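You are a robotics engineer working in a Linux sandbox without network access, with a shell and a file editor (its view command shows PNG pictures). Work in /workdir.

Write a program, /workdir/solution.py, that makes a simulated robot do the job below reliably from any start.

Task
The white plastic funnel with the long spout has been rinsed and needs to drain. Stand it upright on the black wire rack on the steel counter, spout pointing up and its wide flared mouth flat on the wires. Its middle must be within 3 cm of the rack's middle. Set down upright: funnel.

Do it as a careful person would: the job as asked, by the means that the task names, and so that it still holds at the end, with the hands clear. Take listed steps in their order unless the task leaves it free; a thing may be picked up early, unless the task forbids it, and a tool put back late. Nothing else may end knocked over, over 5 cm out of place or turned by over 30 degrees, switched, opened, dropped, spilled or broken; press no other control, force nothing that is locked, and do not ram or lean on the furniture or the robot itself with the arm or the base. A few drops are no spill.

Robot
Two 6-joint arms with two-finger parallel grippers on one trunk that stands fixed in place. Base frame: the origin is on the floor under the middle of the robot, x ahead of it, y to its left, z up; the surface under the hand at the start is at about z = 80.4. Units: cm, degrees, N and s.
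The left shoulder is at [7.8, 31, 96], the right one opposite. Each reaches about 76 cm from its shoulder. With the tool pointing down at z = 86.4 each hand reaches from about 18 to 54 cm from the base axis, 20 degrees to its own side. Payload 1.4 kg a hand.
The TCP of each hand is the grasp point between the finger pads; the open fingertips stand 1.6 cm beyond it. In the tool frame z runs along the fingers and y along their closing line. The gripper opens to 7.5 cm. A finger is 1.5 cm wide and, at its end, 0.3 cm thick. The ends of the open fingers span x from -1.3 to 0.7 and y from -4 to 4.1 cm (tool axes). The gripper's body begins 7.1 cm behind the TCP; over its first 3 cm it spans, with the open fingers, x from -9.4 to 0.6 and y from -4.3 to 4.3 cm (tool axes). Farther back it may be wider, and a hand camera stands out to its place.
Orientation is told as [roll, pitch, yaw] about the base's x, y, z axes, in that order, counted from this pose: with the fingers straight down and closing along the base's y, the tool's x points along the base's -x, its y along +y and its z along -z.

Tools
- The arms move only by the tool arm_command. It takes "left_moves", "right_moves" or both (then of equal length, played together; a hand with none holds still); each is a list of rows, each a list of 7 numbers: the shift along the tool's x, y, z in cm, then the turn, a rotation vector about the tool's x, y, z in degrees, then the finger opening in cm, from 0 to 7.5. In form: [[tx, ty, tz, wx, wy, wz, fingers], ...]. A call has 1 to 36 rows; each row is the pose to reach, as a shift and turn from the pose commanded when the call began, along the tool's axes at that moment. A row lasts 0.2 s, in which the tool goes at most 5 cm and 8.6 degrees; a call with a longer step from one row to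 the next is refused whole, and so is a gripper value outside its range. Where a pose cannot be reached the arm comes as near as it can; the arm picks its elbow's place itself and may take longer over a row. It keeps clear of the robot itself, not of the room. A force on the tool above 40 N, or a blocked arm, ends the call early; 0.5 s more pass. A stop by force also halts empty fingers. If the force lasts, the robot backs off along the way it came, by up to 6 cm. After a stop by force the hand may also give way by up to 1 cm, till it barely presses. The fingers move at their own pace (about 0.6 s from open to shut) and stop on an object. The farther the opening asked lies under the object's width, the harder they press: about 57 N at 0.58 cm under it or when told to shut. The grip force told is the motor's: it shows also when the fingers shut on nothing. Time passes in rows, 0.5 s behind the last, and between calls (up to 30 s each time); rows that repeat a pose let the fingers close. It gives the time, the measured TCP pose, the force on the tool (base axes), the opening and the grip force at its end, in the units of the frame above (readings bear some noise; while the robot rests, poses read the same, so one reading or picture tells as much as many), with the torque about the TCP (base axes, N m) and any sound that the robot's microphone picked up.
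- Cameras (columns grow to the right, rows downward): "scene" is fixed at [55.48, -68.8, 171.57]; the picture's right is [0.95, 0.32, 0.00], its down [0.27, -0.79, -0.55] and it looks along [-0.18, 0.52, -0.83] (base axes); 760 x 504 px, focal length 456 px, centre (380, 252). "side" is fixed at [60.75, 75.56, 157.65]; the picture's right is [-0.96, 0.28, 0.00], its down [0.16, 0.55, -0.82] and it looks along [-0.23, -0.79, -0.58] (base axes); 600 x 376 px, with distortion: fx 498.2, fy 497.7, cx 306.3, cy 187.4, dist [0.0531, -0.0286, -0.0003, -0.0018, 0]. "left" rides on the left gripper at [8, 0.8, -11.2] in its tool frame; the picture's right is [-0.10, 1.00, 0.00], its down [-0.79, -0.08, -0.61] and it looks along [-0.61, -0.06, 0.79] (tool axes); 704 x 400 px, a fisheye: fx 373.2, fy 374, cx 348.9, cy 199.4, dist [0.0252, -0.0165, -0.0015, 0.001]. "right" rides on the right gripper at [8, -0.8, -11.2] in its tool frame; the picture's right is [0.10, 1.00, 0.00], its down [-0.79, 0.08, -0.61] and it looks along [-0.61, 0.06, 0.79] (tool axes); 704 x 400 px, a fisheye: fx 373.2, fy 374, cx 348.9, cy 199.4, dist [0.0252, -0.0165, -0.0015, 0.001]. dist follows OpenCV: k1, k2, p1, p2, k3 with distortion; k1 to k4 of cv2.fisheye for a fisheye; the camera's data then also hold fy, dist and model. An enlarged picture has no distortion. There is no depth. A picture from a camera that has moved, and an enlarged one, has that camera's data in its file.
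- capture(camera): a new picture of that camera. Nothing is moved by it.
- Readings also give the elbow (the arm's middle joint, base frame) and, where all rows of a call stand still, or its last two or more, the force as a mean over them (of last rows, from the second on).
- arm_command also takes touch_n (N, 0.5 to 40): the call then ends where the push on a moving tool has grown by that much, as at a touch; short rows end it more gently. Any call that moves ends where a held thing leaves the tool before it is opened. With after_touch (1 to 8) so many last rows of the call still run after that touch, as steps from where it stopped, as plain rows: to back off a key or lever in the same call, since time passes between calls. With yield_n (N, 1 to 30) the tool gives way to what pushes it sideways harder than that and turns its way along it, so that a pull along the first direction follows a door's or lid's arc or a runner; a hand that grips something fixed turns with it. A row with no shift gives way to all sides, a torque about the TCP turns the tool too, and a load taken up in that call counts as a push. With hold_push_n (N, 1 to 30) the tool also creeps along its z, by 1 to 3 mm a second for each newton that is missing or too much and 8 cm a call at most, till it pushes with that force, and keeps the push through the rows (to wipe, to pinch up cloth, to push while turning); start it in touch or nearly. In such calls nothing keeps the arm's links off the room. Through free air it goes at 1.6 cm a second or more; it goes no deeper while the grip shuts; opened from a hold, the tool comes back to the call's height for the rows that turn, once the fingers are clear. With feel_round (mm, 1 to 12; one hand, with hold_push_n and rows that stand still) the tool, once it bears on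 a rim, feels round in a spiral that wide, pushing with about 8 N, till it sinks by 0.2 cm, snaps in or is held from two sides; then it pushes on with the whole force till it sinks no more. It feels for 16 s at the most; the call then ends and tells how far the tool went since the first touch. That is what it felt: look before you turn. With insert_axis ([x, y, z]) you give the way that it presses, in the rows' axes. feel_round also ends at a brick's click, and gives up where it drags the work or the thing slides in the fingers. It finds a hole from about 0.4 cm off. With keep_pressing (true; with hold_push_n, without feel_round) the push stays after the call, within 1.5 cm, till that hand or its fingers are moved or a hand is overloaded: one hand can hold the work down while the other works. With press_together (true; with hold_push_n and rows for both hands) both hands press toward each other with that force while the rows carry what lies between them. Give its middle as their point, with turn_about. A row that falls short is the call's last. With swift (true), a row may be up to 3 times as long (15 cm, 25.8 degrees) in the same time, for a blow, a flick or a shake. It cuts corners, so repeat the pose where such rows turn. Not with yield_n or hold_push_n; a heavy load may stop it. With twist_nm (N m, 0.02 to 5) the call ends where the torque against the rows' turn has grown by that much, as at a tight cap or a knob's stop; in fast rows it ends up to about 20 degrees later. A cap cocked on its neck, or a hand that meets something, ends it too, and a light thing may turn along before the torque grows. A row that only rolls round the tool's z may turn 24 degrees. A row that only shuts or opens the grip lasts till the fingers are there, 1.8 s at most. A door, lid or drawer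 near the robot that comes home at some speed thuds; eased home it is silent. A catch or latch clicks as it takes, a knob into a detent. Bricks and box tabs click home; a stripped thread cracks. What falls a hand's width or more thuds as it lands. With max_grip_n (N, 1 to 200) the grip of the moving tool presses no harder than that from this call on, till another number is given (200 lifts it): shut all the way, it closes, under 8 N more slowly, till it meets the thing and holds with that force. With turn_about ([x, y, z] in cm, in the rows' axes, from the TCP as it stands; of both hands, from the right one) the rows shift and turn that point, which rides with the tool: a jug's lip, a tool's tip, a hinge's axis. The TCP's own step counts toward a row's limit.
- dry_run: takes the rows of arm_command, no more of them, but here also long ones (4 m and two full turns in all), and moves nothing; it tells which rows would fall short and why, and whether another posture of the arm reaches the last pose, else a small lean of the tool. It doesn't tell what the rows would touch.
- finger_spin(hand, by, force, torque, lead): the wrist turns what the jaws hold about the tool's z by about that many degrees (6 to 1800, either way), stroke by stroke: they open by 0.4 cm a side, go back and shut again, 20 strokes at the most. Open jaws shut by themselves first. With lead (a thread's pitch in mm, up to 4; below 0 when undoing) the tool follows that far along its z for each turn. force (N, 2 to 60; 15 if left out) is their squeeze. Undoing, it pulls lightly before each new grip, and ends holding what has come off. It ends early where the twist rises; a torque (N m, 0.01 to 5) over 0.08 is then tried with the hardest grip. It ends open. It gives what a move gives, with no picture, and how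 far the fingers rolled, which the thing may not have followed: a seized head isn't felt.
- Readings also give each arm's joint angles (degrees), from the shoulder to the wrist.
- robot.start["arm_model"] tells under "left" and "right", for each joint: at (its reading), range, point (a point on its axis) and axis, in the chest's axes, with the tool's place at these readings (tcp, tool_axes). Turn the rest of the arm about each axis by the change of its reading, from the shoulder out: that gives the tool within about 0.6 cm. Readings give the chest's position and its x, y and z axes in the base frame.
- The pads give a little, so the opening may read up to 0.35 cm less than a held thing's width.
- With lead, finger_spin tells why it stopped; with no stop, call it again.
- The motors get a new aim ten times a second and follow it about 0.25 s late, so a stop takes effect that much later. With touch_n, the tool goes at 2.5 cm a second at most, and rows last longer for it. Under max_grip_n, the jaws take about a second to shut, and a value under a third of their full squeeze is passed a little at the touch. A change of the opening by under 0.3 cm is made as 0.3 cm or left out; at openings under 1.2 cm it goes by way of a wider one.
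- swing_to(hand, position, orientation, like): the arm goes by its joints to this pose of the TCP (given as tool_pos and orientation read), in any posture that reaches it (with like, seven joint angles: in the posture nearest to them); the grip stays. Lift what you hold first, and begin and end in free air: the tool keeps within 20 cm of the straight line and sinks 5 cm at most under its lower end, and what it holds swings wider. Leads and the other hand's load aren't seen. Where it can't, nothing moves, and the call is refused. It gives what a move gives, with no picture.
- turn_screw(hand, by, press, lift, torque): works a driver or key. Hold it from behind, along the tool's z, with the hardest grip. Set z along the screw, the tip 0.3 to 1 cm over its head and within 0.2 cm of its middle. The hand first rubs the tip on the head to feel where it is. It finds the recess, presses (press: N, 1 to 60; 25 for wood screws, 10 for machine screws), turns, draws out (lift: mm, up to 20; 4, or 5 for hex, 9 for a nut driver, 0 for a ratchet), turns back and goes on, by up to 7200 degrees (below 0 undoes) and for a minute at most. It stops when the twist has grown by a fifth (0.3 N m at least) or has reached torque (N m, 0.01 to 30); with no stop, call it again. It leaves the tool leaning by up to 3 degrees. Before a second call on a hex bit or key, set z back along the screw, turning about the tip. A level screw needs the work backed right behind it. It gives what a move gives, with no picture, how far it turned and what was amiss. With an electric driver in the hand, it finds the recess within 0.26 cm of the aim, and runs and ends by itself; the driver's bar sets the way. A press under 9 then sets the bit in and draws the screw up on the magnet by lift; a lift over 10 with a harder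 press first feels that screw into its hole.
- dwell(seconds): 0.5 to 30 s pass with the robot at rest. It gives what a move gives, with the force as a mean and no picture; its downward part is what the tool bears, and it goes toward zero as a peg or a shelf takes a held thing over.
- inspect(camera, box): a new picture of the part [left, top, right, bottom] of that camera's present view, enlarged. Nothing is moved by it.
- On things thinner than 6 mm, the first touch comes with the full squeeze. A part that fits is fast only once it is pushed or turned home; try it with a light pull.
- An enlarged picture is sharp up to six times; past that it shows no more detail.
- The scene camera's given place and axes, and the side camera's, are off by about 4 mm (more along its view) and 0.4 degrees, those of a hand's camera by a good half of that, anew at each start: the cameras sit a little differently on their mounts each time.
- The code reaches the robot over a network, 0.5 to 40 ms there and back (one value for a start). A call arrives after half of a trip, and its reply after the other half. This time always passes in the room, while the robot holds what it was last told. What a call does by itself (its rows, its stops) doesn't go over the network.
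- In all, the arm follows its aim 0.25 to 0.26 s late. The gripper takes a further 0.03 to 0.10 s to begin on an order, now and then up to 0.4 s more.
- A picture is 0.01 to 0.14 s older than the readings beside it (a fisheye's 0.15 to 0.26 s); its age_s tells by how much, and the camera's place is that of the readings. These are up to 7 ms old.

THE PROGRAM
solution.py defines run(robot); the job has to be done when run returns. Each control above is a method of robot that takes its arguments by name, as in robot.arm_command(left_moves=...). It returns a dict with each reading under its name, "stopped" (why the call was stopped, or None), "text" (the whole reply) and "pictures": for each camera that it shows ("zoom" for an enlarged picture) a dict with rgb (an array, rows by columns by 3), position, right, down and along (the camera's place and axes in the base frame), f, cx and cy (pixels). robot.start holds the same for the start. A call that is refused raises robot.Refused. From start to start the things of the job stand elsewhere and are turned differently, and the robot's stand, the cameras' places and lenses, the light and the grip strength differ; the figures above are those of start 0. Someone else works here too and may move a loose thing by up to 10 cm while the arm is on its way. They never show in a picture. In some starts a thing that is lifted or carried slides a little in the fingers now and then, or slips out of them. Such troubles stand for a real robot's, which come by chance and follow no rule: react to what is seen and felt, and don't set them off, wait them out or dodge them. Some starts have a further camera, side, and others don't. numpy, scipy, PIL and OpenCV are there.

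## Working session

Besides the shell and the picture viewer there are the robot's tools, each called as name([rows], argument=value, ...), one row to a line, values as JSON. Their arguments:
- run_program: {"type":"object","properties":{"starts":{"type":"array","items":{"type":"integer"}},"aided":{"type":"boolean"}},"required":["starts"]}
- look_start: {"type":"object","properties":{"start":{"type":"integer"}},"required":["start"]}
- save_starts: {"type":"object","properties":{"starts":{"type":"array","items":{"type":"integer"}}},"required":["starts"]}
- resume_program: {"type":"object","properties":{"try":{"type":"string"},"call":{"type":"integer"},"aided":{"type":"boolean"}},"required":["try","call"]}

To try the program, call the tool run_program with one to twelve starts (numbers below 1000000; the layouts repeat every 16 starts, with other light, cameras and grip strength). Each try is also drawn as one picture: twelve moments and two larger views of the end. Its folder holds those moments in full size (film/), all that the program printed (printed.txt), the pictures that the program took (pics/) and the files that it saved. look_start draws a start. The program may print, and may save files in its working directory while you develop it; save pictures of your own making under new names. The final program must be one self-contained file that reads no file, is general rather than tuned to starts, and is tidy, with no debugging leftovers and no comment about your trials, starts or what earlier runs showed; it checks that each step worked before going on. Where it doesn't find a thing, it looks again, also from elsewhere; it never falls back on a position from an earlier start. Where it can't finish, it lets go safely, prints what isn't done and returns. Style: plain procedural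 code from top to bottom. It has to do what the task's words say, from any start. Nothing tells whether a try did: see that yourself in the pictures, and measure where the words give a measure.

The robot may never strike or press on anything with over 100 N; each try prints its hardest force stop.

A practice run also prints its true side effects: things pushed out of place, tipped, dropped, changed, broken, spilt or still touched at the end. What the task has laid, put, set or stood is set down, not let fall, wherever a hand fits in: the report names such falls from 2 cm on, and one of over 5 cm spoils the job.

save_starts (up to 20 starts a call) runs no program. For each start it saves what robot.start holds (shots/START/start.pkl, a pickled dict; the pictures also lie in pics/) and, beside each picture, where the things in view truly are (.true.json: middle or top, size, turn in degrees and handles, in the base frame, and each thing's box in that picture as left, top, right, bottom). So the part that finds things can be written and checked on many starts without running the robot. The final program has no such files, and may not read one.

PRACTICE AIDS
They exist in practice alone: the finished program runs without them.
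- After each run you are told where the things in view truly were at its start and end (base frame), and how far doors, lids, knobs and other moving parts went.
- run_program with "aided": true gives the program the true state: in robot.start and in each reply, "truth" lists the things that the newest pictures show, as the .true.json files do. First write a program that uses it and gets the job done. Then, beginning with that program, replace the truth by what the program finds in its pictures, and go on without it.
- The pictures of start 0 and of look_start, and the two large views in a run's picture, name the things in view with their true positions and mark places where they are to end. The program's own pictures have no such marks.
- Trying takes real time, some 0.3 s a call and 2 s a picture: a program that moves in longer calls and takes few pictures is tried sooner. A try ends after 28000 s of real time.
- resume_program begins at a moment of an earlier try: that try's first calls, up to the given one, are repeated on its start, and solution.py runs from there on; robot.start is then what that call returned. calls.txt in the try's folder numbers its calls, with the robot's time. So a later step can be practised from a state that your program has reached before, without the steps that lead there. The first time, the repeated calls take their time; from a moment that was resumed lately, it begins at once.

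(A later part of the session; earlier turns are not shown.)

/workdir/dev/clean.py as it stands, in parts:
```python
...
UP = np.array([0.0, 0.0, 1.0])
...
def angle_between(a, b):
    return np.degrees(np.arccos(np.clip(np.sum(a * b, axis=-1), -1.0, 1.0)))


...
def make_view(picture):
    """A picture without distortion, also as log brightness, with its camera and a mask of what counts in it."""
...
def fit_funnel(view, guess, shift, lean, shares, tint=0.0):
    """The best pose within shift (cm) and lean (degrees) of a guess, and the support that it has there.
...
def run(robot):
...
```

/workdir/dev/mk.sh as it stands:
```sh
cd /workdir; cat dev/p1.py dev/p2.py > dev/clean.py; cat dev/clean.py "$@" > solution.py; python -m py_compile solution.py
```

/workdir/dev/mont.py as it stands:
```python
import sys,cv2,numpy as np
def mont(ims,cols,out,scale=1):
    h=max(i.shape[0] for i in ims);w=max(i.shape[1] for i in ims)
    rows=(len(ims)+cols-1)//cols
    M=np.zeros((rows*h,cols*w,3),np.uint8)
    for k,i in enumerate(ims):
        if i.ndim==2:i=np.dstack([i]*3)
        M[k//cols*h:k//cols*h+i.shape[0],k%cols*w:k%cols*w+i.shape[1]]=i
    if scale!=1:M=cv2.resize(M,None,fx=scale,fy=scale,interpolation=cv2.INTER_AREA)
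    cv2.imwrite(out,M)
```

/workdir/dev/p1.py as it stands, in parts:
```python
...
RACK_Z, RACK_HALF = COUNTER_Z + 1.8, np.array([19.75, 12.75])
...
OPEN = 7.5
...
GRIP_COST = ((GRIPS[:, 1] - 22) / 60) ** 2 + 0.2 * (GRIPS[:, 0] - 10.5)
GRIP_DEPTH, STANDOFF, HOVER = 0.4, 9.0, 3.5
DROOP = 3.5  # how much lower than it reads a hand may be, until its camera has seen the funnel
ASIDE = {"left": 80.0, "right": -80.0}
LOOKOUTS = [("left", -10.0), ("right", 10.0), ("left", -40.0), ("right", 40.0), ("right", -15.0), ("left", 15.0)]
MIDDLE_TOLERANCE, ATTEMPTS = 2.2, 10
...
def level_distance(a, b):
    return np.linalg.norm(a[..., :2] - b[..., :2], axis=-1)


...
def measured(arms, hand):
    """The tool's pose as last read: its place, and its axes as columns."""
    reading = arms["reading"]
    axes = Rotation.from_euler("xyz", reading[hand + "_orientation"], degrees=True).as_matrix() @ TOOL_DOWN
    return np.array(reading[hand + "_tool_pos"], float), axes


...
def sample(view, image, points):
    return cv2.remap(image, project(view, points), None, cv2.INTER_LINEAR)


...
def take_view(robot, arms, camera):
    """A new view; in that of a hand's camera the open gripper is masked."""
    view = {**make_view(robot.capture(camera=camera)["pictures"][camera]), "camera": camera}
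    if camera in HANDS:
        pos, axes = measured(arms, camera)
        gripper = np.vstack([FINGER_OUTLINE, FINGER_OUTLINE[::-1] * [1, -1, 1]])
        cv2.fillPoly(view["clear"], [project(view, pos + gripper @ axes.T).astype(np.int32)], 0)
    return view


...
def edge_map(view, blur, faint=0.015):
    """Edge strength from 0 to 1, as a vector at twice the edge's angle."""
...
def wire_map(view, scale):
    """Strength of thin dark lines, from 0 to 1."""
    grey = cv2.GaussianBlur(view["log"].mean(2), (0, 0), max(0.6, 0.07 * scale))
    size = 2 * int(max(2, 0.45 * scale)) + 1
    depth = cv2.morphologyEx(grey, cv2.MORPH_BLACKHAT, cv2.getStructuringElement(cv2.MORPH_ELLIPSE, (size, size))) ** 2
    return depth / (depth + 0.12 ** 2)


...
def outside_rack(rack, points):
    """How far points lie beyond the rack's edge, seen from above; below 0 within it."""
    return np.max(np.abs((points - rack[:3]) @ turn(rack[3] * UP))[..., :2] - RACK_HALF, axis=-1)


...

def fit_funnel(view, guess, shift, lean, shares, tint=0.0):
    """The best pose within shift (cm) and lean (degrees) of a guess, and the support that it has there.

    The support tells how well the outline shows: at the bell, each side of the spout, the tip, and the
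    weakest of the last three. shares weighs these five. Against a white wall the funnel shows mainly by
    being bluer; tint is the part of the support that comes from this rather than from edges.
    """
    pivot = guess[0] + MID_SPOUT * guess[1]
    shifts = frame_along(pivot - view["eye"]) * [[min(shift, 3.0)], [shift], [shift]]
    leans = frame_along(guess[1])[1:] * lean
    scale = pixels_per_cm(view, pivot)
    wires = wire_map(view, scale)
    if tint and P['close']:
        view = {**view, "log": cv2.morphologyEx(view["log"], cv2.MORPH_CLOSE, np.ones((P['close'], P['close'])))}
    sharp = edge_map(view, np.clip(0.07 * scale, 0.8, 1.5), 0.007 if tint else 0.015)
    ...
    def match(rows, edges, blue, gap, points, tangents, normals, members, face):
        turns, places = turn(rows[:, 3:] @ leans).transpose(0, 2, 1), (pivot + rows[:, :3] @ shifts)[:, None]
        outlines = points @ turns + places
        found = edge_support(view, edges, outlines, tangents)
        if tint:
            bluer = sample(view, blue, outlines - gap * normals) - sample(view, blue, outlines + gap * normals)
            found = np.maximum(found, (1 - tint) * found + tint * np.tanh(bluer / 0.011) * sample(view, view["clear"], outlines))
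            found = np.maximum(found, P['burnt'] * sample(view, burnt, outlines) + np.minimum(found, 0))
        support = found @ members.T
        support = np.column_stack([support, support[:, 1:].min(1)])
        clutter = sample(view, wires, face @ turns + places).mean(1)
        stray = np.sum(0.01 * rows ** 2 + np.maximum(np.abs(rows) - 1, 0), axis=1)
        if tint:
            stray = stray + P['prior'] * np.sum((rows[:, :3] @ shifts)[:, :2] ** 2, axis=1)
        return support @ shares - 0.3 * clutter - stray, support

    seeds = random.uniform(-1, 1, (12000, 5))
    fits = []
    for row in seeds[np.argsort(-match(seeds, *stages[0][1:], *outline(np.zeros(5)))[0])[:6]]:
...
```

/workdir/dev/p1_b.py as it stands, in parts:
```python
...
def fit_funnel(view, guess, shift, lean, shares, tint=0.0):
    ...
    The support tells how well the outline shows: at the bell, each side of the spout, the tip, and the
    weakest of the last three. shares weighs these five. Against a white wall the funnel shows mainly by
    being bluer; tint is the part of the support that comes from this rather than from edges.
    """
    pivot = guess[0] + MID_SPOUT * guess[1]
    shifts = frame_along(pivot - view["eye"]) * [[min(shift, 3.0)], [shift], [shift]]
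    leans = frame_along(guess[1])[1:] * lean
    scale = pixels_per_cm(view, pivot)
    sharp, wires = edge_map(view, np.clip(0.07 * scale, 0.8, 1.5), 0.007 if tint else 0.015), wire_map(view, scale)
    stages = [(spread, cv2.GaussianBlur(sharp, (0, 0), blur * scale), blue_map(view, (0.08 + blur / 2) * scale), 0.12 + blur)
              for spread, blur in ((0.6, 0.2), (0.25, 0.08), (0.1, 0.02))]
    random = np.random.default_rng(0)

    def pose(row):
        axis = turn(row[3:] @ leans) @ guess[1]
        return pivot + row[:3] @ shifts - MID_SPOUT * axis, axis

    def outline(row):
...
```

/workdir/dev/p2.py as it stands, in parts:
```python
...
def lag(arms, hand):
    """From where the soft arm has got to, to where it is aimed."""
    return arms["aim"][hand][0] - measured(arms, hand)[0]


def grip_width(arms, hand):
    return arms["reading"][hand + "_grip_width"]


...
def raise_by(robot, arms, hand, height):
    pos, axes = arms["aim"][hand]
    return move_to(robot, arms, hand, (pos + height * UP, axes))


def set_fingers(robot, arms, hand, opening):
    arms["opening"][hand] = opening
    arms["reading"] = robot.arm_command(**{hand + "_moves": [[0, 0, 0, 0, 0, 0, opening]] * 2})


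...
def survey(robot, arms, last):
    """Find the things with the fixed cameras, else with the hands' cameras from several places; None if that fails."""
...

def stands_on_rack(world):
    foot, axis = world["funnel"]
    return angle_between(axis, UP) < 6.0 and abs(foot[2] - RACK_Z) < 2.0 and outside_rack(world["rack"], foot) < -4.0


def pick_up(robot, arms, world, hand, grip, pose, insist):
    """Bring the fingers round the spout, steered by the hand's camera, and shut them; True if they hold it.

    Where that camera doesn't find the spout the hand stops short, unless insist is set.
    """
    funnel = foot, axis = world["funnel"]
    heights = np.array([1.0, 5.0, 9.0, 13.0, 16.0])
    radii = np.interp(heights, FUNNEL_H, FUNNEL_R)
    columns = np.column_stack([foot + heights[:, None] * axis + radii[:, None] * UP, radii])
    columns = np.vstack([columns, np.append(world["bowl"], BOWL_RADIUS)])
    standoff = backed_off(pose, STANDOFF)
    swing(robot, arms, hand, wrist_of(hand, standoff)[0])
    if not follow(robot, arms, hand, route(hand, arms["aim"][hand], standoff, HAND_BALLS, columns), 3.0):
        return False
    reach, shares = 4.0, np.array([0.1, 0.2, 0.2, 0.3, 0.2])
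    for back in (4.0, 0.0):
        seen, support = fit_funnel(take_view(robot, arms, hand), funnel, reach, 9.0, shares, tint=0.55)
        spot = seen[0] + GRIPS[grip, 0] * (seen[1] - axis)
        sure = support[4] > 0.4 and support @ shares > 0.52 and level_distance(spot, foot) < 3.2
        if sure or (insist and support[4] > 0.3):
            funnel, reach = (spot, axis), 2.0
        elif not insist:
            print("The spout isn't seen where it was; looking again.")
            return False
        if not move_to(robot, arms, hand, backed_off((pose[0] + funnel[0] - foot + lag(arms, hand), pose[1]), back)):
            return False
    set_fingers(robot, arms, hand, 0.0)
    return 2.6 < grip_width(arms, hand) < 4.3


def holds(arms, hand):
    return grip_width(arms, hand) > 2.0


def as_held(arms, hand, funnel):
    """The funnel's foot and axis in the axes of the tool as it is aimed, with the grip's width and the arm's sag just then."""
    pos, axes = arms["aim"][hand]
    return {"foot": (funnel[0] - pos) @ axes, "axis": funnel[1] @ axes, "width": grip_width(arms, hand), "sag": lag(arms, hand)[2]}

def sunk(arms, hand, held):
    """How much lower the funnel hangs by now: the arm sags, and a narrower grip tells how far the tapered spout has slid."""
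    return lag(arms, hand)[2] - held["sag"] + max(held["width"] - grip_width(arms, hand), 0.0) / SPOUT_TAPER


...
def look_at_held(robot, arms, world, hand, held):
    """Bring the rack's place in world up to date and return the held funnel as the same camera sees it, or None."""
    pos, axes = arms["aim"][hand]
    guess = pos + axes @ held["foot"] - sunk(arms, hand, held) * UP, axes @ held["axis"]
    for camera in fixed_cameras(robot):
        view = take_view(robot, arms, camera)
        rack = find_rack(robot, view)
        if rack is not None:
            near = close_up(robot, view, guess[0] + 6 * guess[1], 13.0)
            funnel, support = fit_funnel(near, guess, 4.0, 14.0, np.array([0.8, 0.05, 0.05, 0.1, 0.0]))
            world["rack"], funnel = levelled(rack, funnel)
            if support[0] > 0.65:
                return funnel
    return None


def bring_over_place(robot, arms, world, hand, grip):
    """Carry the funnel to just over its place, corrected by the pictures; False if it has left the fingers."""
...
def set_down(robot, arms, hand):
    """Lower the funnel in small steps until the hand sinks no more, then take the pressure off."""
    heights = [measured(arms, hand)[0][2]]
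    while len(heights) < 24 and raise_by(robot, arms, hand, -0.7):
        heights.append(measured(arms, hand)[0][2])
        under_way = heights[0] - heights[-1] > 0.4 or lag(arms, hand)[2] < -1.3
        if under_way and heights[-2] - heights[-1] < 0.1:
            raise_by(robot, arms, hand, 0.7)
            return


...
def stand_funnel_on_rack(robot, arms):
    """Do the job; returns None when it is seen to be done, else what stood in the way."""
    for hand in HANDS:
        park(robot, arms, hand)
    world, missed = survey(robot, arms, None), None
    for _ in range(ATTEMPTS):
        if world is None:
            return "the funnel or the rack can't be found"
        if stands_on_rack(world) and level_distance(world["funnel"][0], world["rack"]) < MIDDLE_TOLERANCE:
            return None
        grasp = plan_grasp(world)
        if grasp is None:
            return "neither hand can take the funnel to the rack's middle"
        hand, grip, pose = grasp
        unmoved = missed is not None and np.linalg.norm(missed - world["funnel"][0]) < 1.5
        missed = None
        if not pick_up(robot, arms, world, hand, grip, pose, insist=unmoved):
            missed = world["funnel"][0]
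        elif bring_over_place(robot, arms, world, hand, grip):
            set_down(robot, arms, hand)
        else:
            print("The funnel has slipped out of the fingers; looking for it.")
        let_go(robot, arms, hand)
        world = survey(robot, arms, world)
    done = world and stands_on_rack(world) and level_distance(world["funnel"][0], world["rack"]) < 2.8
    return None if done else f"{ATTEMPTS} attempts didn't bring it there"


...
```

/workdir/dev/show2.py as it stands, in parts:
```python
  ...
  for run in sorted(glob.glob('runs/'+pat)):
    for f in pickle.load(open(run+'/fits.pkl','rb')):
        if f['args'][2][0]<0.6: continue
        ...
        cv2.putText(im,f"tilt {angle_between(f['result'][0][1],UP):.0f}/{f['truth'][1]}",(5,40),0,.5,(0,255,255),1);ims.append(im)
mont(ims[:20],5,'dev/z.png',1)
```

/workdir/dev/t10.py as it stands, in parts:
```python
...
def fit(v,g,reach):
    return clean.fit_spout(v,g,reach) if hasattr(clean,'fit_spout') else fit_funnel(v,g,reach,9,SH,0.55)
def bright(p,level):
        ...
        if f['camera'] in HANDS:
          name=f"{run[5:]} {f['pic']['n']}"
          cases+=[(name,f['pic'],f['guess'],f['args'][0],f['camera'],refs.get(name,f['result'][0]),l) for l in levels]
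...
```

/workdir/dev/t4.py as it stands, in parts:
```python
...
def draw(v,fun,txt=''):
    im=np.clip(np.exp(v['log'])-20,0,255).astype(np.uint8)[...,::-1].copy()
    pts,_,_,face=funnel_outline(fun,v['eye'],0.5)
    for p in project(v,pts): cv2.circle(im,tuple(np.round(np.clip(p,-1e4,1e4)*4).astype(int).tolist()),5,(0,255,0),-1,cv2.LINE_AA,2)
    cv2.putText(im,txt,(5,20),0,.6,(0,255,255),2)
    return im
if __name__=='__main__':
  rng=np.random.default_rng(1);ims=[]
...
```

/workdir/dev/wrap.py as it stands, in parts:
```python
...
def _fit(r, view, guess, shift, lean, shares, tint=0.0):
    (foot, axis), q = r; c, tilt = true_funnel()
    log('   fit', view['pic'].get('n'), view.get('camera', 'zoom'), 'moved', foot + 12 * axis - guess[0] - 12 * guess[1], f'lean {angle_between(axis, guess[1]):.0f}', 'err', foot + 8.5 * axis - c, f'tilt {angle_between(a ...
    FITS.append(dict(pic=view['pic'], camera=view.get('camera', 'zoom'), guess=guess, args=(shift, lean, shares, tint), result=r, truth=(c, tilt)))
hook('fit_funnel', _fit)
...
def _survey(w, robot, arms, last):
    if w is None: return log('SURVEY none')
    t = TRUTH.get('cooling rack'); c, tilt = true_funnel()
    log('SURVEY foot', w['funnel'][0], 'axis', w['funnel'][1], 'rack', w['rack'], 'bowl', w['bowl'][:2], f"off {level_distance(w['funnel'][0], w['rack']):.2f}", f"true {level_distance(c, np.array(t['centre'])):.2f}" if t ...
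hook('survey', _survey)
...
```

View /workdir/runs/015_start6/film.png

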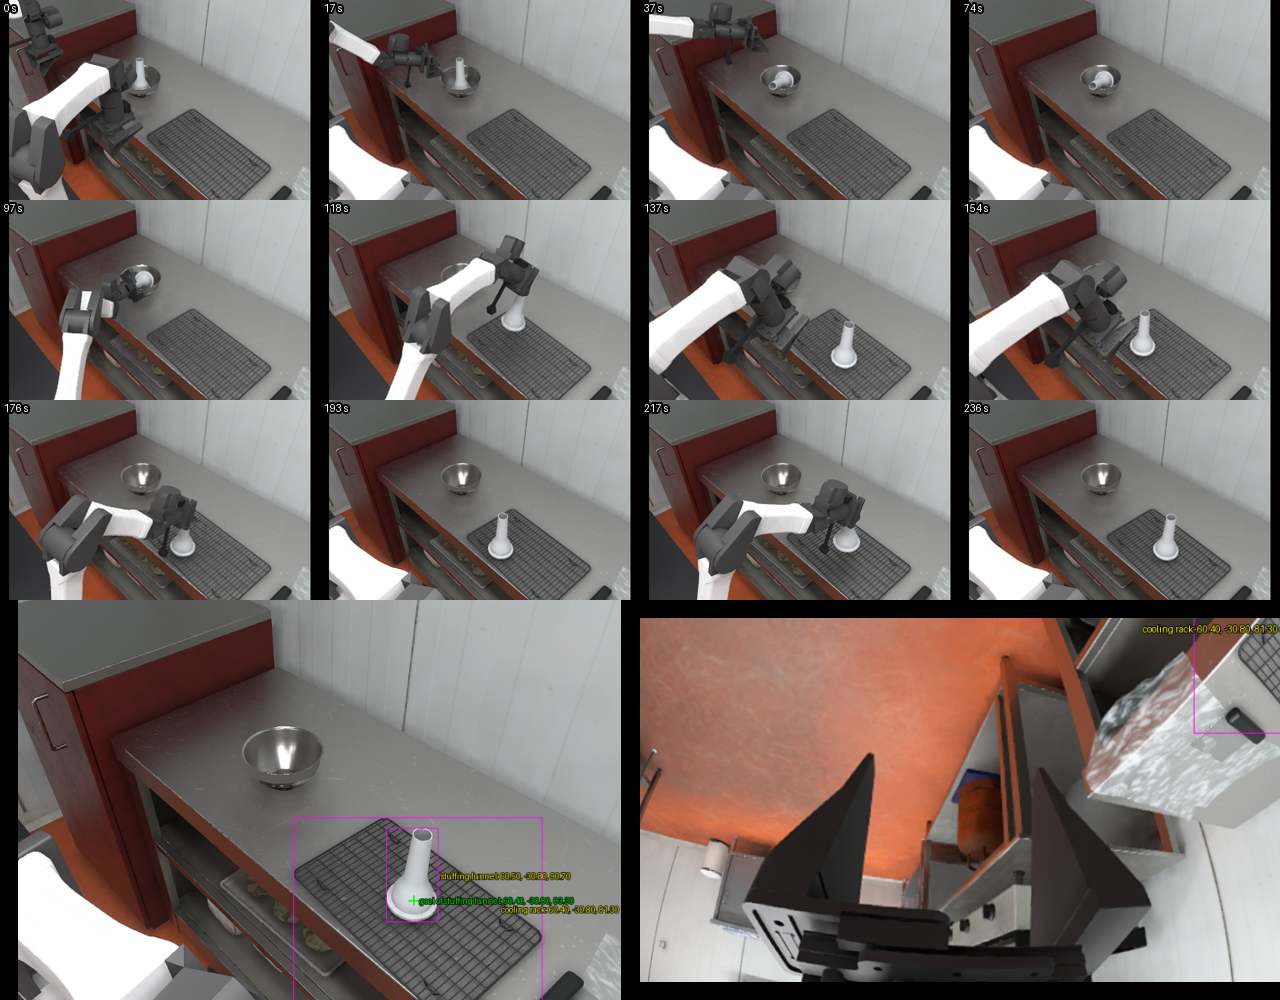

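```bash
cd /workdir; cat dev/show2.py; cat > dev/t11.py <<'E'
import sys,pickle,glob,time,os
sys.path.insert(0,'dev')
from clean import *
from t4 import draw
from mont import mont
from multiprocessing import Pool
np.set_printoptions(precision=2,suppress=True,linewidth=200)
cv2.setNumThreads(1)
def work(case):
    name,f=case
    v=make_view(f['pic'])
    fun,q=fit_funnel(v,f['guess'],4.0,float(sys.argv[1]),np.array(eval(sys.argv[2])))
    c,t=f['truth']
    im=cv2.resize(draw(v,fun),(456,302))[:,70:380].copy();cv2.putText(im,f"{name} {angle_between(fun[1],UP):.0f}/{t}",(5,20),0,.5,(0,255,255),1)
    return name,fun[0]+8.5*fun[1]-c,angle_between(f['guess'][1],UP),angle_between(fun[1],UP),t,q,im
if __name__=='__main__':
  cases=[(f"{run[5:]} {f['pic']['n']}",f) for pat in sys.argv[3:] for run in sorted(glob.glob('runs/'+pat)) for f in pickle.load(open(run+'/fits.pkl','rb')) if f['args'][2][0]==0.8]
  out=Pool(2).map(work,cases)
  for o in out: print(o[0],o[1],f'guess {o[2]:.0f} fit {o[3]:.0f} true {o[4]}',o[5])
  mont([o[6] for o in sorted(out,key=lambda o:-abs(o[3]-o[4]))][:12],6,'dev/z.png',1)
E
python dev/t11.py 14 '[0.8,0.05,0.05,0.1,0]' '011*' '012*' '014*' '015*'
```

```text
import sys,pickle,glob
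sys.path.insert(0,'dev')
from clean import *
from t4 import draw
from mont import mont
ims=[]
for pat in sys.argv[1:]:
  for run in sorted(glob.glob('runs/'+pat)):
    for f in pickle.load(open(run+'/fits.pkl','rb')):
        if f['args'][2][0]<0.6: continue
        v=make_view(f['pic']);im=draw(v,f['result'][0])
        im=cv2.resize(im,(570,378))[:,95:475].copy()
        cv2.putText(im,f"{run[5:]} {f['pic'].get('n')} {f['result'][1].round(2)[:4]}",(5,20),0,.5,(0,255,255),1)
        cv2.putText(im,f"tilt {angle_between(f['result'][0][1],UP):.0f}/{f['truth'][1]}",(5,40),0,.5,(0,255,255),1);ims.append(im)
mont(ims[:20],5,'dev/z.png',1)
011_start39 23 [ 0.73 -0.57 -0.28] guess 0 fit 3 true 4 [ 0.74 -0.1   0.83  0.49 -0.1 ]
012_start32 24 [0.77 0.16 0.82] guess 0 fit 3 true 3 [0.77 0.78 0.23 0.69 0.23]
012_start32 51 [0.67 0.12 0.75] guess 0 fit 2 true 3 [0.75 0.87 0.51 0.75 0.51]
012_start33 24 [-0.72 -0.13 -1.8 ] guess 0 fit 13 true 1 [ 0.56  0.31  0.59 -0.05 -0.05]
012_start33 27 [-0.17  0.78 -0.41] guess 0 fit 0 true 1 [0.82 0.72 0.4  0.85 0.4 ]
012_start34 23 [-1.19 -1.31 -1.72] guess 0 fit 3 true 1 [0.59 0.34 0.75 0.05 0.05]
012_start34 26 [-0.5   0.33  0.53] guess 0 fit 1 true 1 [0.88 0.99 0.46 0.88 0.46]
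012_start35 23 [-0.1  -0.24  0.17] guess 0 fit 3 true 3 [ 0.78 -0.    0.89  0.91 -0.  ]
012_start36 23 [-0.09 -1.09  1.65] guess 0 fit 2 true 2 [0.9  0.65 0.11 0.29 0.11]
012_start37 51 [-0.27 -0.49  0.17] guess 0 fit 1 true 1 [ 0.88  0.78 -0.26  0.7  -0.26]
012_start38 23 [-0.4   1.24 -0.39] guess 0 fit 2 true 2 [0.74 0.66 0.28 0.93 0.28]
012_start40 23 [0.23 0.88 0.85] guess 0 fit 0 true 1 [0.79 0.96 0.33 0.79 0.33]
012_start41 39 [-1.26  0.18 -0.14] guess 0 fit 1 true 1 [0.78 0.98 0.41 0.82 0.41]
012_start42 23 [-0.45 -0.68  0.09] guess 0 fit 3 true 1 [ 0.78  0.51  0.2  -0.14 -0.14]
012_start43 23 [ 1.18 -0.01 -2.83] guess 0 fit 7 true 4 [0.5  0.56 0.26 0.3  0.26]
012_start43 26 [-0.34  0.88  0.15] guess 0 fit 3 true 4 [0.75 0.76 0.3  0.87 0.3 ]
012_start44 24 [-1.01  0.39 -0.75] guess 0 fit 2 true 2 [0.9  0.95 0.39 0.86 0.39]
014_start37 23 [-0.23 -0.15 -0.26] guess 0 fit 3 true 2 [ 0.87  0.35 -0.34  0.38 -0.34]
014_start45 23 [ 0.75 -0.17 -0.33] guess 0 fit 2 true 3 [0.89 0.99 0.02 0.82 0.02]
014_start46 24 [-0.06  0.83 -0.07] guess 0 fit 2 true 3 [0.72 0.96 0.3  0.86 0.3 ]
014_start47 23 [-0.24 -0.34 -1.31] guess 0 fit 2 true 2 [ 0.76  0.43  0.48 -0.13 -0.13]
014_start47 60 [-0.16 -0.8  -1.87] guess 0 fit 1 true 0 [0.83 0.41 0.29 0.19 0.19]
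014_start48 24 [ 0.68 -0.99 -0.65] guess 0 fit 5 true 3 [0.78 0.29 0.06 0.32 0.06]
014_start48 30 [ 0.86 -2.33 -0.41] guess 0 fit 12 true 2 [0.73 0.17 0.55 0.31 0.17]
014_start48 55 [ 0.38 -0.76 -1.59] guess 0 fit 6 true 2 [0.76 0.38 0.01 0.26 0.01]
014_start49 24 [ 0.12 -0.4  -0.08] guess 0 fit 2 true 3 [0.76 0.79 0.69 0.78 0.69]
014_start50 23 [ 0.3  -0.98 -0.4 ] guess 0 fit 3 true 1 [ 0.69  0.48  0.25 -0.13 -0.13]
014_start51 23 [-1.04  0.63  0.09] guess 0 fit 2 true 2 [0.84 0.91 0.19 0.82 0.19]
014_start52 23 [-0.15  0.41  0.83] guess 0 fit 2 true 3 [ 0.82  0.94 -0.15  0.11 -0.15]
014_start53 23 [ 0.5  -0.75  1.73] guess 0 fit 2 true 3 [0.76 0.94 0.35 0.88 0.35]
014_start53 49 [ 0.49 -0.96  2.03] guess 0 fit 0 true 0 [0.74 0.88 0.46 0.55 0.46]
014_start54 57 [-0.   -0.02 -0.34] guess 0 fit 4 true 3 [0.87 0.93 0.39 0.68 0.39]
014_start54 63 [ 0.14  0.07 -0.68] guess 0 fit 2 true 2 [0.89 0.88 0.31 0.71 0.31]
014_start54 93 [-0.01 -0.03 -0.07] guess 0 fit 2 true 1 [ 0.88  0.41  0.21 -0.12 -0.12]
014_start55 23 [ 0.6  -0.92  0.83] guess 0 fit 2 true 2 [0.78 0.81 0.54 0.74 0.54]
015_start41 41 [-1.09  0.61 -0.74] guess 0 fit 5 true 3 [0.72 0.86 0.57 0.2  0.2 ]
015_start47 24 [-0.24 -0.03 -0.97] guess 0 fit 1 true 1 [0.72 0.44 0.5  0.02 0.02]
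015_start47 50 [-0.31 -0.37 -1.23] guess 0 fit 1 true 1 [ 0.79 -0.    0.64  0.84 -0.  ]
015_start54 64 [ 0.13  0.05 -0.55] guess 0 fit 2 true 3 [ 0.85  0.51 -0.35  0.78 -0.35]
015_start54 91 [ 0.04 -0.19 -0.37] guess 0 fit 1 true 1 [0.81 0.37 0.03 0.18 0.03]
015_start6 50 [-0.32  0.78 -0.61] guess 0 fit 10 true 18 [0.67 0.55 0.78 0.09 0.09]
015_start6 86 [ 2.38  2.59 -3.38] guess 2 fit 3 true 0 [0.64 0.79 0.17 0.37 0.17]
015_start6 89 [-1.1   1.79 -4.54] guess 2 fit 4 true 0 [0.64 0.05 0.9  0.09 0.05]
015_start6 112 [0.26 1.01 0.04] guess 0 fit 2 true 3 [ 0.86  0.45 -0.01  0.   -0.01]
```

View /workdir/dev/z.png

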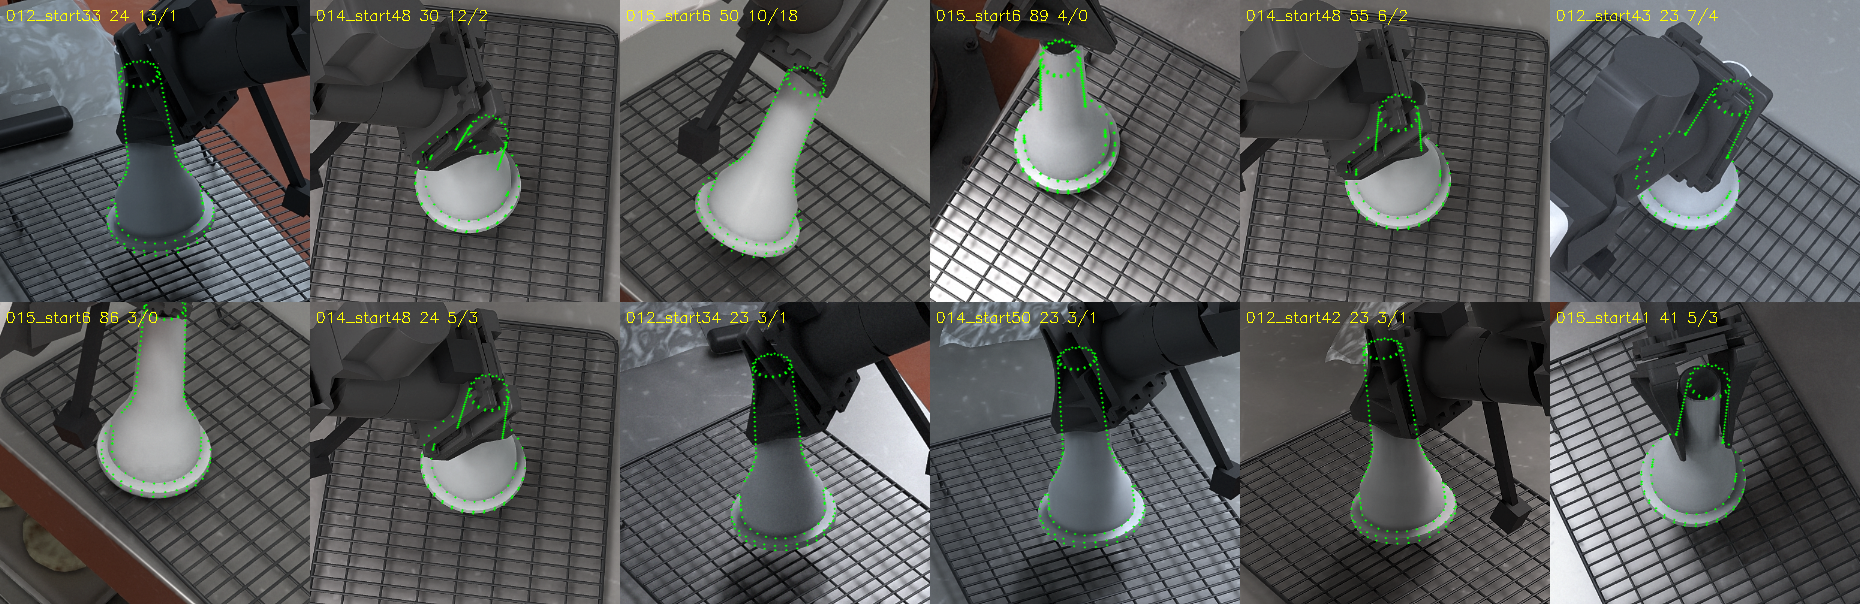

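```bash
cd /workdir; cp dev/p1_b.py dev/p1.py; python - <<'E'
s=open('dev/p1.py').read()
def rep(a,b):
    global s
    assert s.count(a)==1,(a,s.count(a))
    s=s.replace(a,b)
rep('''    """A new view; in that of a hand's camera the open gripper is masked."""''','''    """A new view; in that of a hand's camera the open gripper is masked."""''')
rep('''def fit_funnel(view, guess, shift, lean, shares, tint=0.0):''','''def fit_funnel(view, guess, shift, lean, shares, white_wall=False):''')
rep('''    weakest of the last three. shares weighs these five. Against a white wall the funnel shows mainly by
    being bluer; tint is the part of the support that comes from this rather than from edges.
''','''    weakest of the last three. shares weighs these five. Against the white wall the funnel shows mainly by
    being bluer; there the wall's seams are ignored, what is burnt out is left open and the guess counts for more.
''')
rep('''    sharp, wires = edge_map(view, np.clip(0.07 * scale, 0.8, 1.5), 0.007 if tint else 0.015), wire_map(view, scale)
''','''    wires, burnt = wire_map(view, scale), cv2.GaussianBlur(view["clear"] * (view["rgb"][..., 1:].min(2) > 248), (0, 0), 2.0)
    if white_wall:
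        view = {**view, "log": cv2.morphologyEx(view["log"], cv2.MORPH_CLOSE, np.ones((7, 7)))}
    sharp = edge_map(view, np.clip(0.07 * scale, 0.8, 1.5), 0.007 if white_wall else 0.015)
''')
rep('''        if tint:
            bluer = sample(view, blue, outlines - gap * normals) - sample(view, blue, outlines + gap * normals)
            found = np.maximum(found, (1 - tint) * found + tint * np.tanh(bluer / 0.011) * sample(view, view["clear"], outlines))
''','''        stray = np.sum(0.01 * rows ** 2 + np.maximum(np.abs(rows) - 1, 0), axis=1)
        if white_wall:
            bluer = sample(view, blue, outlines - gap * normals) - sample(view, blue, outlines + gap * normals)
            found = np.maximum(found, 0.45 * found + 0.55 * np.tanh(bluer / 0.011) * sample(view, view["clear"], outlines))
            found = np.maximum(found, 0.45 * sample(view, burnt, outlines) + np.minimum(found, 0))
            stray += 0.015 * level_distance(places[:, 0], pivot) ** 2
''')
rep('''        stray = np.sum(0.01 * rows ** 2 + np.maximum(np.abs(rows) - 1, 0), axis=1)
        return''','''        return''')
rep('''GRIP_DEPTH, STANDOFF, HOVER = 0.4, 9.0, 3.5
''','''GRIP_DEPTH, STANDOFF, HOVER = 0.4, 9.0, 3.5
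GRIP_FORCE = 25.0  # N, for a standing funnel; one that leans needs more, or it turns between the fingers
''')
open('dev/p1.py','w').write(s)
s=open('dev/p2.py').read()
rep('''def set_fingers(robot, arms, hand, opening):
    arms["opening"][hand] = opening
    arms["reading"] = robot.arm_command(**{hand + "_moves": [[0, 0, 0, 0, 0, 0, opening]] * 2})
''','''def holds(arms, hand):
    return arms["opening"][hand] < OPEN and 2.6 < grip_width(arms, hand) < 4.3


def set_fingers(robot, arms, hand, opening, force=GRIP_FORCE):
    arms["opening"][hand] = opening
    arms["reading"] = robot.arm_command(**{hand + "_moves": [[0, 0, 0, 0, 0, 0, opening]] * 2}, max_grip_n=force)
''')
rep('''    set_fingers(robot, arms, hand, 0.0)
    return 2.6 < grip_width(arms, hand) < 4.3


def holds(arms, hand):
    return grip_width(arms, hand) > 2.0
''','''    set_fingers(robot, arms, hand, 0.0, GRIP_FORCE + 0.5 * angle_between(axis, UP))
    return holds(arms, hand)
''')
rep("shares, tint=0.55)","shares, white_wall=True)")
rep('''guess, 4.0, 14.0, np.array([0.8''','''guess, 4.0, lean, np.array([0.8''')
rep('''    guess = pos + axes @ held["foot"] - sunk(arms, hand, held) * UP, axes @ held["axis"]
''','''    guess = pos + axes @ held["foot"] - sunk(arms, hand, held) * UP, axes @ held["axis"]
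    lean = min(4.0 + angle_between(world["funnel"][1], UP) / 3, 25.0)
''')
rep('''    """Lower the funnel in small steps until the hand sinks no more, then take the pressure off."""
    heights = [measured(arms, hand)[0][2]]
    while len(heights) < 24 and raise_by(robot, arms, hand, -0.7):
        heights.append(measured(arms, hand)[0][2])
        under_way = heights[0] - heights[-1] > 0.4 or lag(arms, hand)[2] < -1.3
        if under_way and heights[-2] - heights[-1] < 0.1:
            raise_by(robot, arms, hand, 0.7)
            return
''','''    """Lower the funnel in small steps until the hand sinks no more, then take the pressure off; False if it has left the fingers."""
    heights = [measured(arms, hand)[0][2]]
    while len(heights) < 24 and holds(arms, hand) and raise_by(robot, arms, hand, -0.7):
        heights.append(measured(arms, hand)[0][2])
        under_way = heights[0] - heights[-1] > 0.4 or lag(arms, hand)[2] < -1.3
        if under_way and heights[-2] - heights[-1] < 0.1:
            raise_by(robot, arms, hand, 0.7)
            break
    return holds(arms, hand)
''')
rep('''    world, missed = survey(robot, arms, None), None
''','''    world, missed, fallen = survey(robot, arms, None), None, False
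''')
rep('''        if stands_on_rack(world) and level_distance(world["funnel"][0], world["rack"]) < MIDDLE_TOLERANCE:
''','''        if stands_in_middle(world, MIDDLE_TOLERANCE) and not fallen:
''')
rep('''        if not pick_up(robot, arms, world, hand, grip, pose, insist=unmoved):
            missed = world["funnel"][0]
        elif bring_over_place(robot, arms, world, hand, grip):
            set_down(robot, arms, hand)
        else:
            print("The funnel has slipped out of the fingers; looking for it.")
''','''        if pick_up(robot, arms, world, hand, grip, pose, insist=unmoved):
            fallen = not (bring_over_place(robot, arms, world, hand, grip) and set_down(robot, arms, hand))
            if fallen:
                print("The funnel has slipped out of the fingers; taking it again.")
        else:
            missed = world["funnel"][0]
''')
rep('''    done = world and stands_on_rack(world) and level_distance(world["funnel"][0], world["rack"]) < 2.8
    return None if done else''','''    return None if world and stands_in_middle(world, 2.8) else''')
rep('''def stands_on_rack(world):
    foot, axis = world["funnel"]
    return angle_between(axis, UP) < 6.0 and abs(foot[2] - RACK_Z) < 2.0 and outside_rack(world["rack"], foot) < -4.0
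''','''def stands_in_middle(world, tolerance):
    foot, axis = world["funnel"]
    return angle_between(axis, UP) < 6.0 and abs(foot[2] - RACK_Z) < 2.0 and level_distance(foot, world["rack"]) < tolerance
''')
open('dev/p2.py','w').write(s)
s=open('dev/wrap.py').read()
s=s.replace("shares, tint=0.0):","shares, white_wall=False):").replace("shares, tint)","shares, white_wall)")
s=s.replace('''f"true {level_distance(c, np.array(t['centre'])):.2f}" if t else '')''','''f"true {level_distance(c, np.array(t['centre'])):.2f}" if t else '', 'true bowl', [(b['centre'], b.get('turn'), b.get('yaw'), b.get('tilt')) for k, b in TRUTH.items() if 'bowl' in k])''')
open('dev/wrap.py','w').write(s)
E
sed -i 's/SH,0.55)/SH,True)/' dev/t10.py; sh dev/mk.sh dev/wrap.py; python dev/t10.py '[0]' '015*' | head -3; cat shots/0/*scene*.true.json 2>/dev/null | head -50; ls shots/0; cat dev/sumry.py
```

```text
26 12.882620811462402
0 good&sure 20 good&unsure 0 bad&sure 5 bad&unsure 1 rms [0.1  0.08 0.62]
015_start54 11 0 [-1.57  0.05  3.06] [0.02 0.46 0.99 0.79 0.46]
pics
start.pkl
import sys,glob,re
for pat in sys.argv[1:]:
  for run in sorted(glob.glob('runs/'+pat)):
    L=open(run+'/log.txt').read().splitlines()
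    plans=[re.search(r"\('(\w+)', array\(\[(.*?)\]",l) for l in L if ' PLAN' in l]
    ws=[float(re.search(r' w ([\d.]+)',l).group(1)) for l in L if 'PICK_UP True' in l or 'SET_DOWN' in l or 'CARRY False' in l]
    stops=[l[:7]+l.split('):')[1][:28] if '):' in l else l[:90] for l in L if 'STOP' in l]
    sv=[l for l in L if 'SURVEY' in l]
    hz=[re.search(r'err \[(.*?)\]',l).group(1).split() for l in L if re.search(r'fit \d+ (left|right)',l)]
    print(run[5:],[p and p.group(1)[0]+p.group(2).replace(' ','') for p in plans],'w',ws,'off',[s.split('off')[-1] for s in sv[1:]],'herr',hz[:1],stops)
```

run_program(starts=[54], aided=true)

```text
start 54: the program ran to its end; ended at 114 s after 74 calls; force stops 0; side effects: none; picture: runs/016_start54/film.png
truly, at the start (base frame, cm): stuffing funnel middle [67.0, 13.0, 90.0], turned -90.0 degrees; cooling rack middle [60.4, -30.8, 81.3], turned 85.0 degrees
truly, at the end (base frame, cm): stuffing funnel middle [60.2, -30.8, 90.7], turned -128.0 degrees; cooling rack middle [60.4, -30.8, 81.3], turned 85.0 degrees
The spout isn't seen where it was; looking again.
Done: the funnel stands on its mouth in the middle of the rack.
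```

```bash
cd /workdir; cut -c1-220 runs/016_start54/log.txt; cat shots/0/pics/*scene*.true.json | head -70
```

```text
   9.2    rack 6 err [-0.16 -0.02 -0.58] [0.71 0.86]
   9.2    fit 7 zoom moved [ 0.01  0.05 -0.14] lean 2 err [-0.56 -0.58 -0.14] tilt 2/0 [0.45 0.86 0.98 0.91 0.86] 0.77
   9.2    fit 8 zoom moved [-0.14 -1.   -0.04] lean 4 err [-38.41  -0.51  -0.03] tilt 4/0 [0.19 0.3  0.96 0.14 0.14] 0.30
   9.2 SURVEY foot [66.72 12.67 81.5 ] axis [0.02 0.04 1.  ] rack [ 60.24 -30.82  82.2   85.66] bowl [66.72 12.67] off 43.97 true 44.29 true bowl []
   9.2 PLAN ('left', array([10.5, 16. ]), array([-15.,  49.,   5.,  17.,  -2.,  -2.]))
  17.3    fit 11 left moved [ 0.14  0.06 -0.58] lean 2 err [-0.02  0.13 -0.59] tilt 2/0 [0.01 0.46 1.   0.79 0.46] 0.62
  20.5    fit 13 left moved [ 0.39 -0.01  0.24] lean 3 err [ 0.44  0.25 -0.35] tilt 1/0 [0.08 0.84 1.   0.85 0.84] 0.80
  25.9 PICK_UP True at [68.08 12.99 91.75] lag [-0.05 -0.16  0.51] w 3.65 true [67. 13. 90.] 0
  25.9    place (array([ 55.24, -22.16,  82.2 ]), 'off 10.0')
  29.2       carry True [ 68.09  13.08 101.21] w 3.65 [66.9 13.1 99.3] 3
  30.3       carry True [ 68.08  13.08 103.92] w 3.65 [ 66.9  13.1 102. ] 3
  32.9       carry True [ 66.4    0.8  105.94] w 3.65 [ 65.4   1.2 104. ] 1
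  36.2       carry True [ 61.94 -11.99  96.23] w 3.65 [ 61.1 -11.4  94.2] 2
  38.7       carry True [ 56.31 -22.29  96.41] w 3.65 [ 55.6 -21.7  94.2] 3
  38.7 CARRY True at [ 56.31 -22.29  96.41] lag [-0.01  0.35 -0.03] w 3.65 true [ 55.6 -21.7  94.2] 3
  38.7    rack 22 err [-0.36 -0.09 -0.35] [0.64 0.75]
  38.7    fit 23 zoom moved [ 0.49  0.39 -1.21] lean 3 err [ 0.19  0.1  -0.78] tilt 3/3 [0.82 0.89 0.06 0.89 0.06] 0.79
  38.7    place (array([ 55.04, -22.22,  82.2 ]), 'off 10.0')
  42.5       step -0.7 z 94.44 lag 0.24 foot 83.6 tilt 0
  43.5       step -0.7 z 93.85 lag 0.35 foot 83.1 tilt 0
  44.4       step -0.7 z 93.02 lag 0.22 foot 82.3 tilt 0
  45.4       step -0.7 z 93.01 lag 0.91 foot 82.3 tilt 1
  46.3       step 0.7 z 93.05 lag 0.25 foot 82.3 tilt 1
  46.3 SET_DOWN True at [ 55.77 -23.07  93.05] lag [0.13 0.08 0.25] w 3.65 true [ 55.  -22.5  90.8] 1
  58.5 LET_GO None at [ 10.26  54.16 107.76] lag [-0.   -0.03 -0.09] w 7.49 true [ 55.1 -22.6  90.7] 0
  58.5    rack 35 err [-0.24 -0.05 -0.48] [0.68 0.73]
  58.5    fit 36 zoom moved [-0.22  0.04  0.09] lean 1 err [ 0.17  0.11 -0.61] tilt 1/0 [0.92 0.96 0.91 0.95 0.91] 0.93
  58.5    fit 37 zoom moved [-0.06 -1.35 -0.03] lean 4 err [-26.44  35.23  -0.73] tilt 4/0 [0.17 0.31 0.96 0.15 0.15] 0.30
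  58.5 SURVEY foot [ 55.13 -22.65  82.2 ] axis [0.   0.01 1.  ] rack [ 60.16 -30.85  82.2   85.71] bowl [66.22 12.67] off 9.62 true 9.76 true bowl [([66.8, 13.1, 84.9], None, -90.0, 0)]
  58.5 PLAN ('right', array([10.5, 22. ]), array([ 9., 36.,  7., 22., -0., -0.]))
  65.7    fit 40 right moved [-0.45 -1.49  3.23] lean 4 err [0.4  4.98 3.24] tilt 4/0 [0.1  0.43 0.15 0.2  0.15] 0.22
  65.7 PICK_UP False at [ 47.33 -23.71  96.3 ] lag [ 0.04 -0.    0.34] w 7.49 true [ 54.1 -28.9  90.7] 0
  75.5 LET_GO None at [ 10.23 -54.1  107.72] lag [-0.03  0.09 -0.13] w 7.49 true [ 54.1 -28.9  90.7] 0
  75.5    rack 46 err [-0.12 -0.02 -0.64] [0.75 0.68]
  75.5    fit 47 zoom moved [ 0.07 -0.15 -0.19] lean 1 err [ 0.45  0.21 -0.89] tilt 1/0 [0.91 0.97 0.95 0.94 0.94] 0.94
  75.5    fit 48 zoom moved [-0.15 -0.95 -1.61] lean 12 err [-25.5   84.12  -2.23] tilt 12/0 [0.06 0.82 0.97 0.12 0.12] 0.34
  75.5 SURVEY foot [ 54.31 -28.91  82.2 ] axis [0.01 0.01 1.  ] rack [ 60.28 -30.82  82.2   85.68] bowl [66.22 12.67] off 6.28 true 6.58 true bowl [([66.8, 13.1, 84.9], None, -90.0, 0)]
  75.5 PLAN ('right', array([10.5, 22. ]), array([ 2., 35.,  7., 22., -0., -0.]))
  82.4    fit 51 right moved [-0.5  -0.04 -0.66] lean 2 err [-0.3   0.15 -0.66] tilt 2/0 [0.   0.6  0.98 0.64 0.6 ] 0.63
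  85.6    fit 53 right moved [ 0.28 -0.02  0.03] lean 0 err [ 0.01  0.1  -0.63] tilt 0/0 [0.38 0.88 0.99 0.95 0.88] 0.87
  91.4 PICK_UP True at [ 54.74 -28.82  92.33] lag [-0.12 -0.03  0.17] w 3.72 true [ 54.1 -28.9  90.7] 0
  91.4    place (array([ 60.28, -30.82,  82.2 ]), 'off 0.0')
  93.5       carry True [ 54.51 -28.8   94.55] w 3.72 [ 53.8 -28.9  92.9] 2
  94.5       carry True [ 54.53 -28.81  95.65] w 3.72 [ 53.8 -28.9  94. ] 2
  96.4       carry True [ 60.62 -30.74  97.38] w 3.69 [ 59.9 -30.7  95.7] 1
  96.4 CARRY True at [ 60.62 -30.74  97.38] lag [-0.16  0.07  0.16] w 3.69 true [ 59.9 -30.7  95.7] 1
  96.4    rack 60 err [-0.42 -0.12 -0.27] [0.6  0.59]
  96.4    fit 61 zoom moved [-0.26  0.01 -0.04] lean 1 err [ 0.07 -0.09 -0.36] tilt 1/1 [0.76 0.54 0.11 0.13 0.11] 0.65
  96.4    place (array([ 59.98, -30.92,  82.2 ]), 'off 0.0')
 100.6       step -0.7 z 93.14 lag 0.01 foot 83.0 tilt 1
 101.5       step -0.7 z 92.49 lag 0.06 foot 82.3 tilt 1
 102.5       step -0.7 z 92.43 lag 0.70 foot 82.3 tilt 1
 103.4       step 0.7 z 92.45 lag 0.02 foot 82.3 tilt 1
 103.4 SET_DOWN True at [ 60.81 -30.91  92.45] lag [0.04 0.02 0.02] w 3.69 true [ 60.1 -30.9  90.8] 1
 113.0 LET_GO None at [ 10.17 -54.17 107.82] lag [-0.09  0.02 -0.03] w 7.49 true [ 60.2 -30.8  90.7] 0
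 113.0    rack 72 err [-0.14 -0.02 -0.61] [0.69 0.7 ]
 113.0    fit 73 zoom moved [-0.11 -0.28  0.17] lean 0 err [ 0.19  0.01 -0.53] tilt 0/0 [0.93 0.88 0.92 0.93 0.88] 0.91
 113.0    fit 74 zoom moved [-0.05 -1.48  0.47] lean 10 err [-32.21  41.18  -0.18] tilt 10/0 [0.25 0.37 0.93 0.12 0.12] 0.32
 113.0 SURVEY foot [ 60.47 -30.76  82.2 ] axis [-0.  0.  1.] rack [ 60.26 -30.82  82.2   85.67] bowl [66.22 12.67] off 0.22 true 0.20 true bowl [([66.8, 13.1, 84.9], None, -90.0, 0)]
{"time_s": 0.0, "things": [{"name": "stuffing funnel", "centre": [47.0, 18.0, 90.0], "size": [9.4, 9.4, 17.0], "yaw": -90.0, "tilt": 0, "foot_top_z": [81.5, 98.5], "box": [432, 116, 468, 176]}, {"name": "cooling rack", "centre": [46.9, -26.4, 81.3], "size": [40.0, 26.0, 1.8], "yaw": 73.0, "tilt": 0, "foot_top_z": [80.4, 82.2], "box": [297, 227, 495, 425]}, {"name": "steel mixing bowl", "centre": [47.0, 18.0, 84.9], "size": [18.7, 18.4, 9.0], "yaw": -90.0, "tilt": 0, "foot_top_z": [80.4, 89.4], "box": [417, 124, 491, 186]}]}
```

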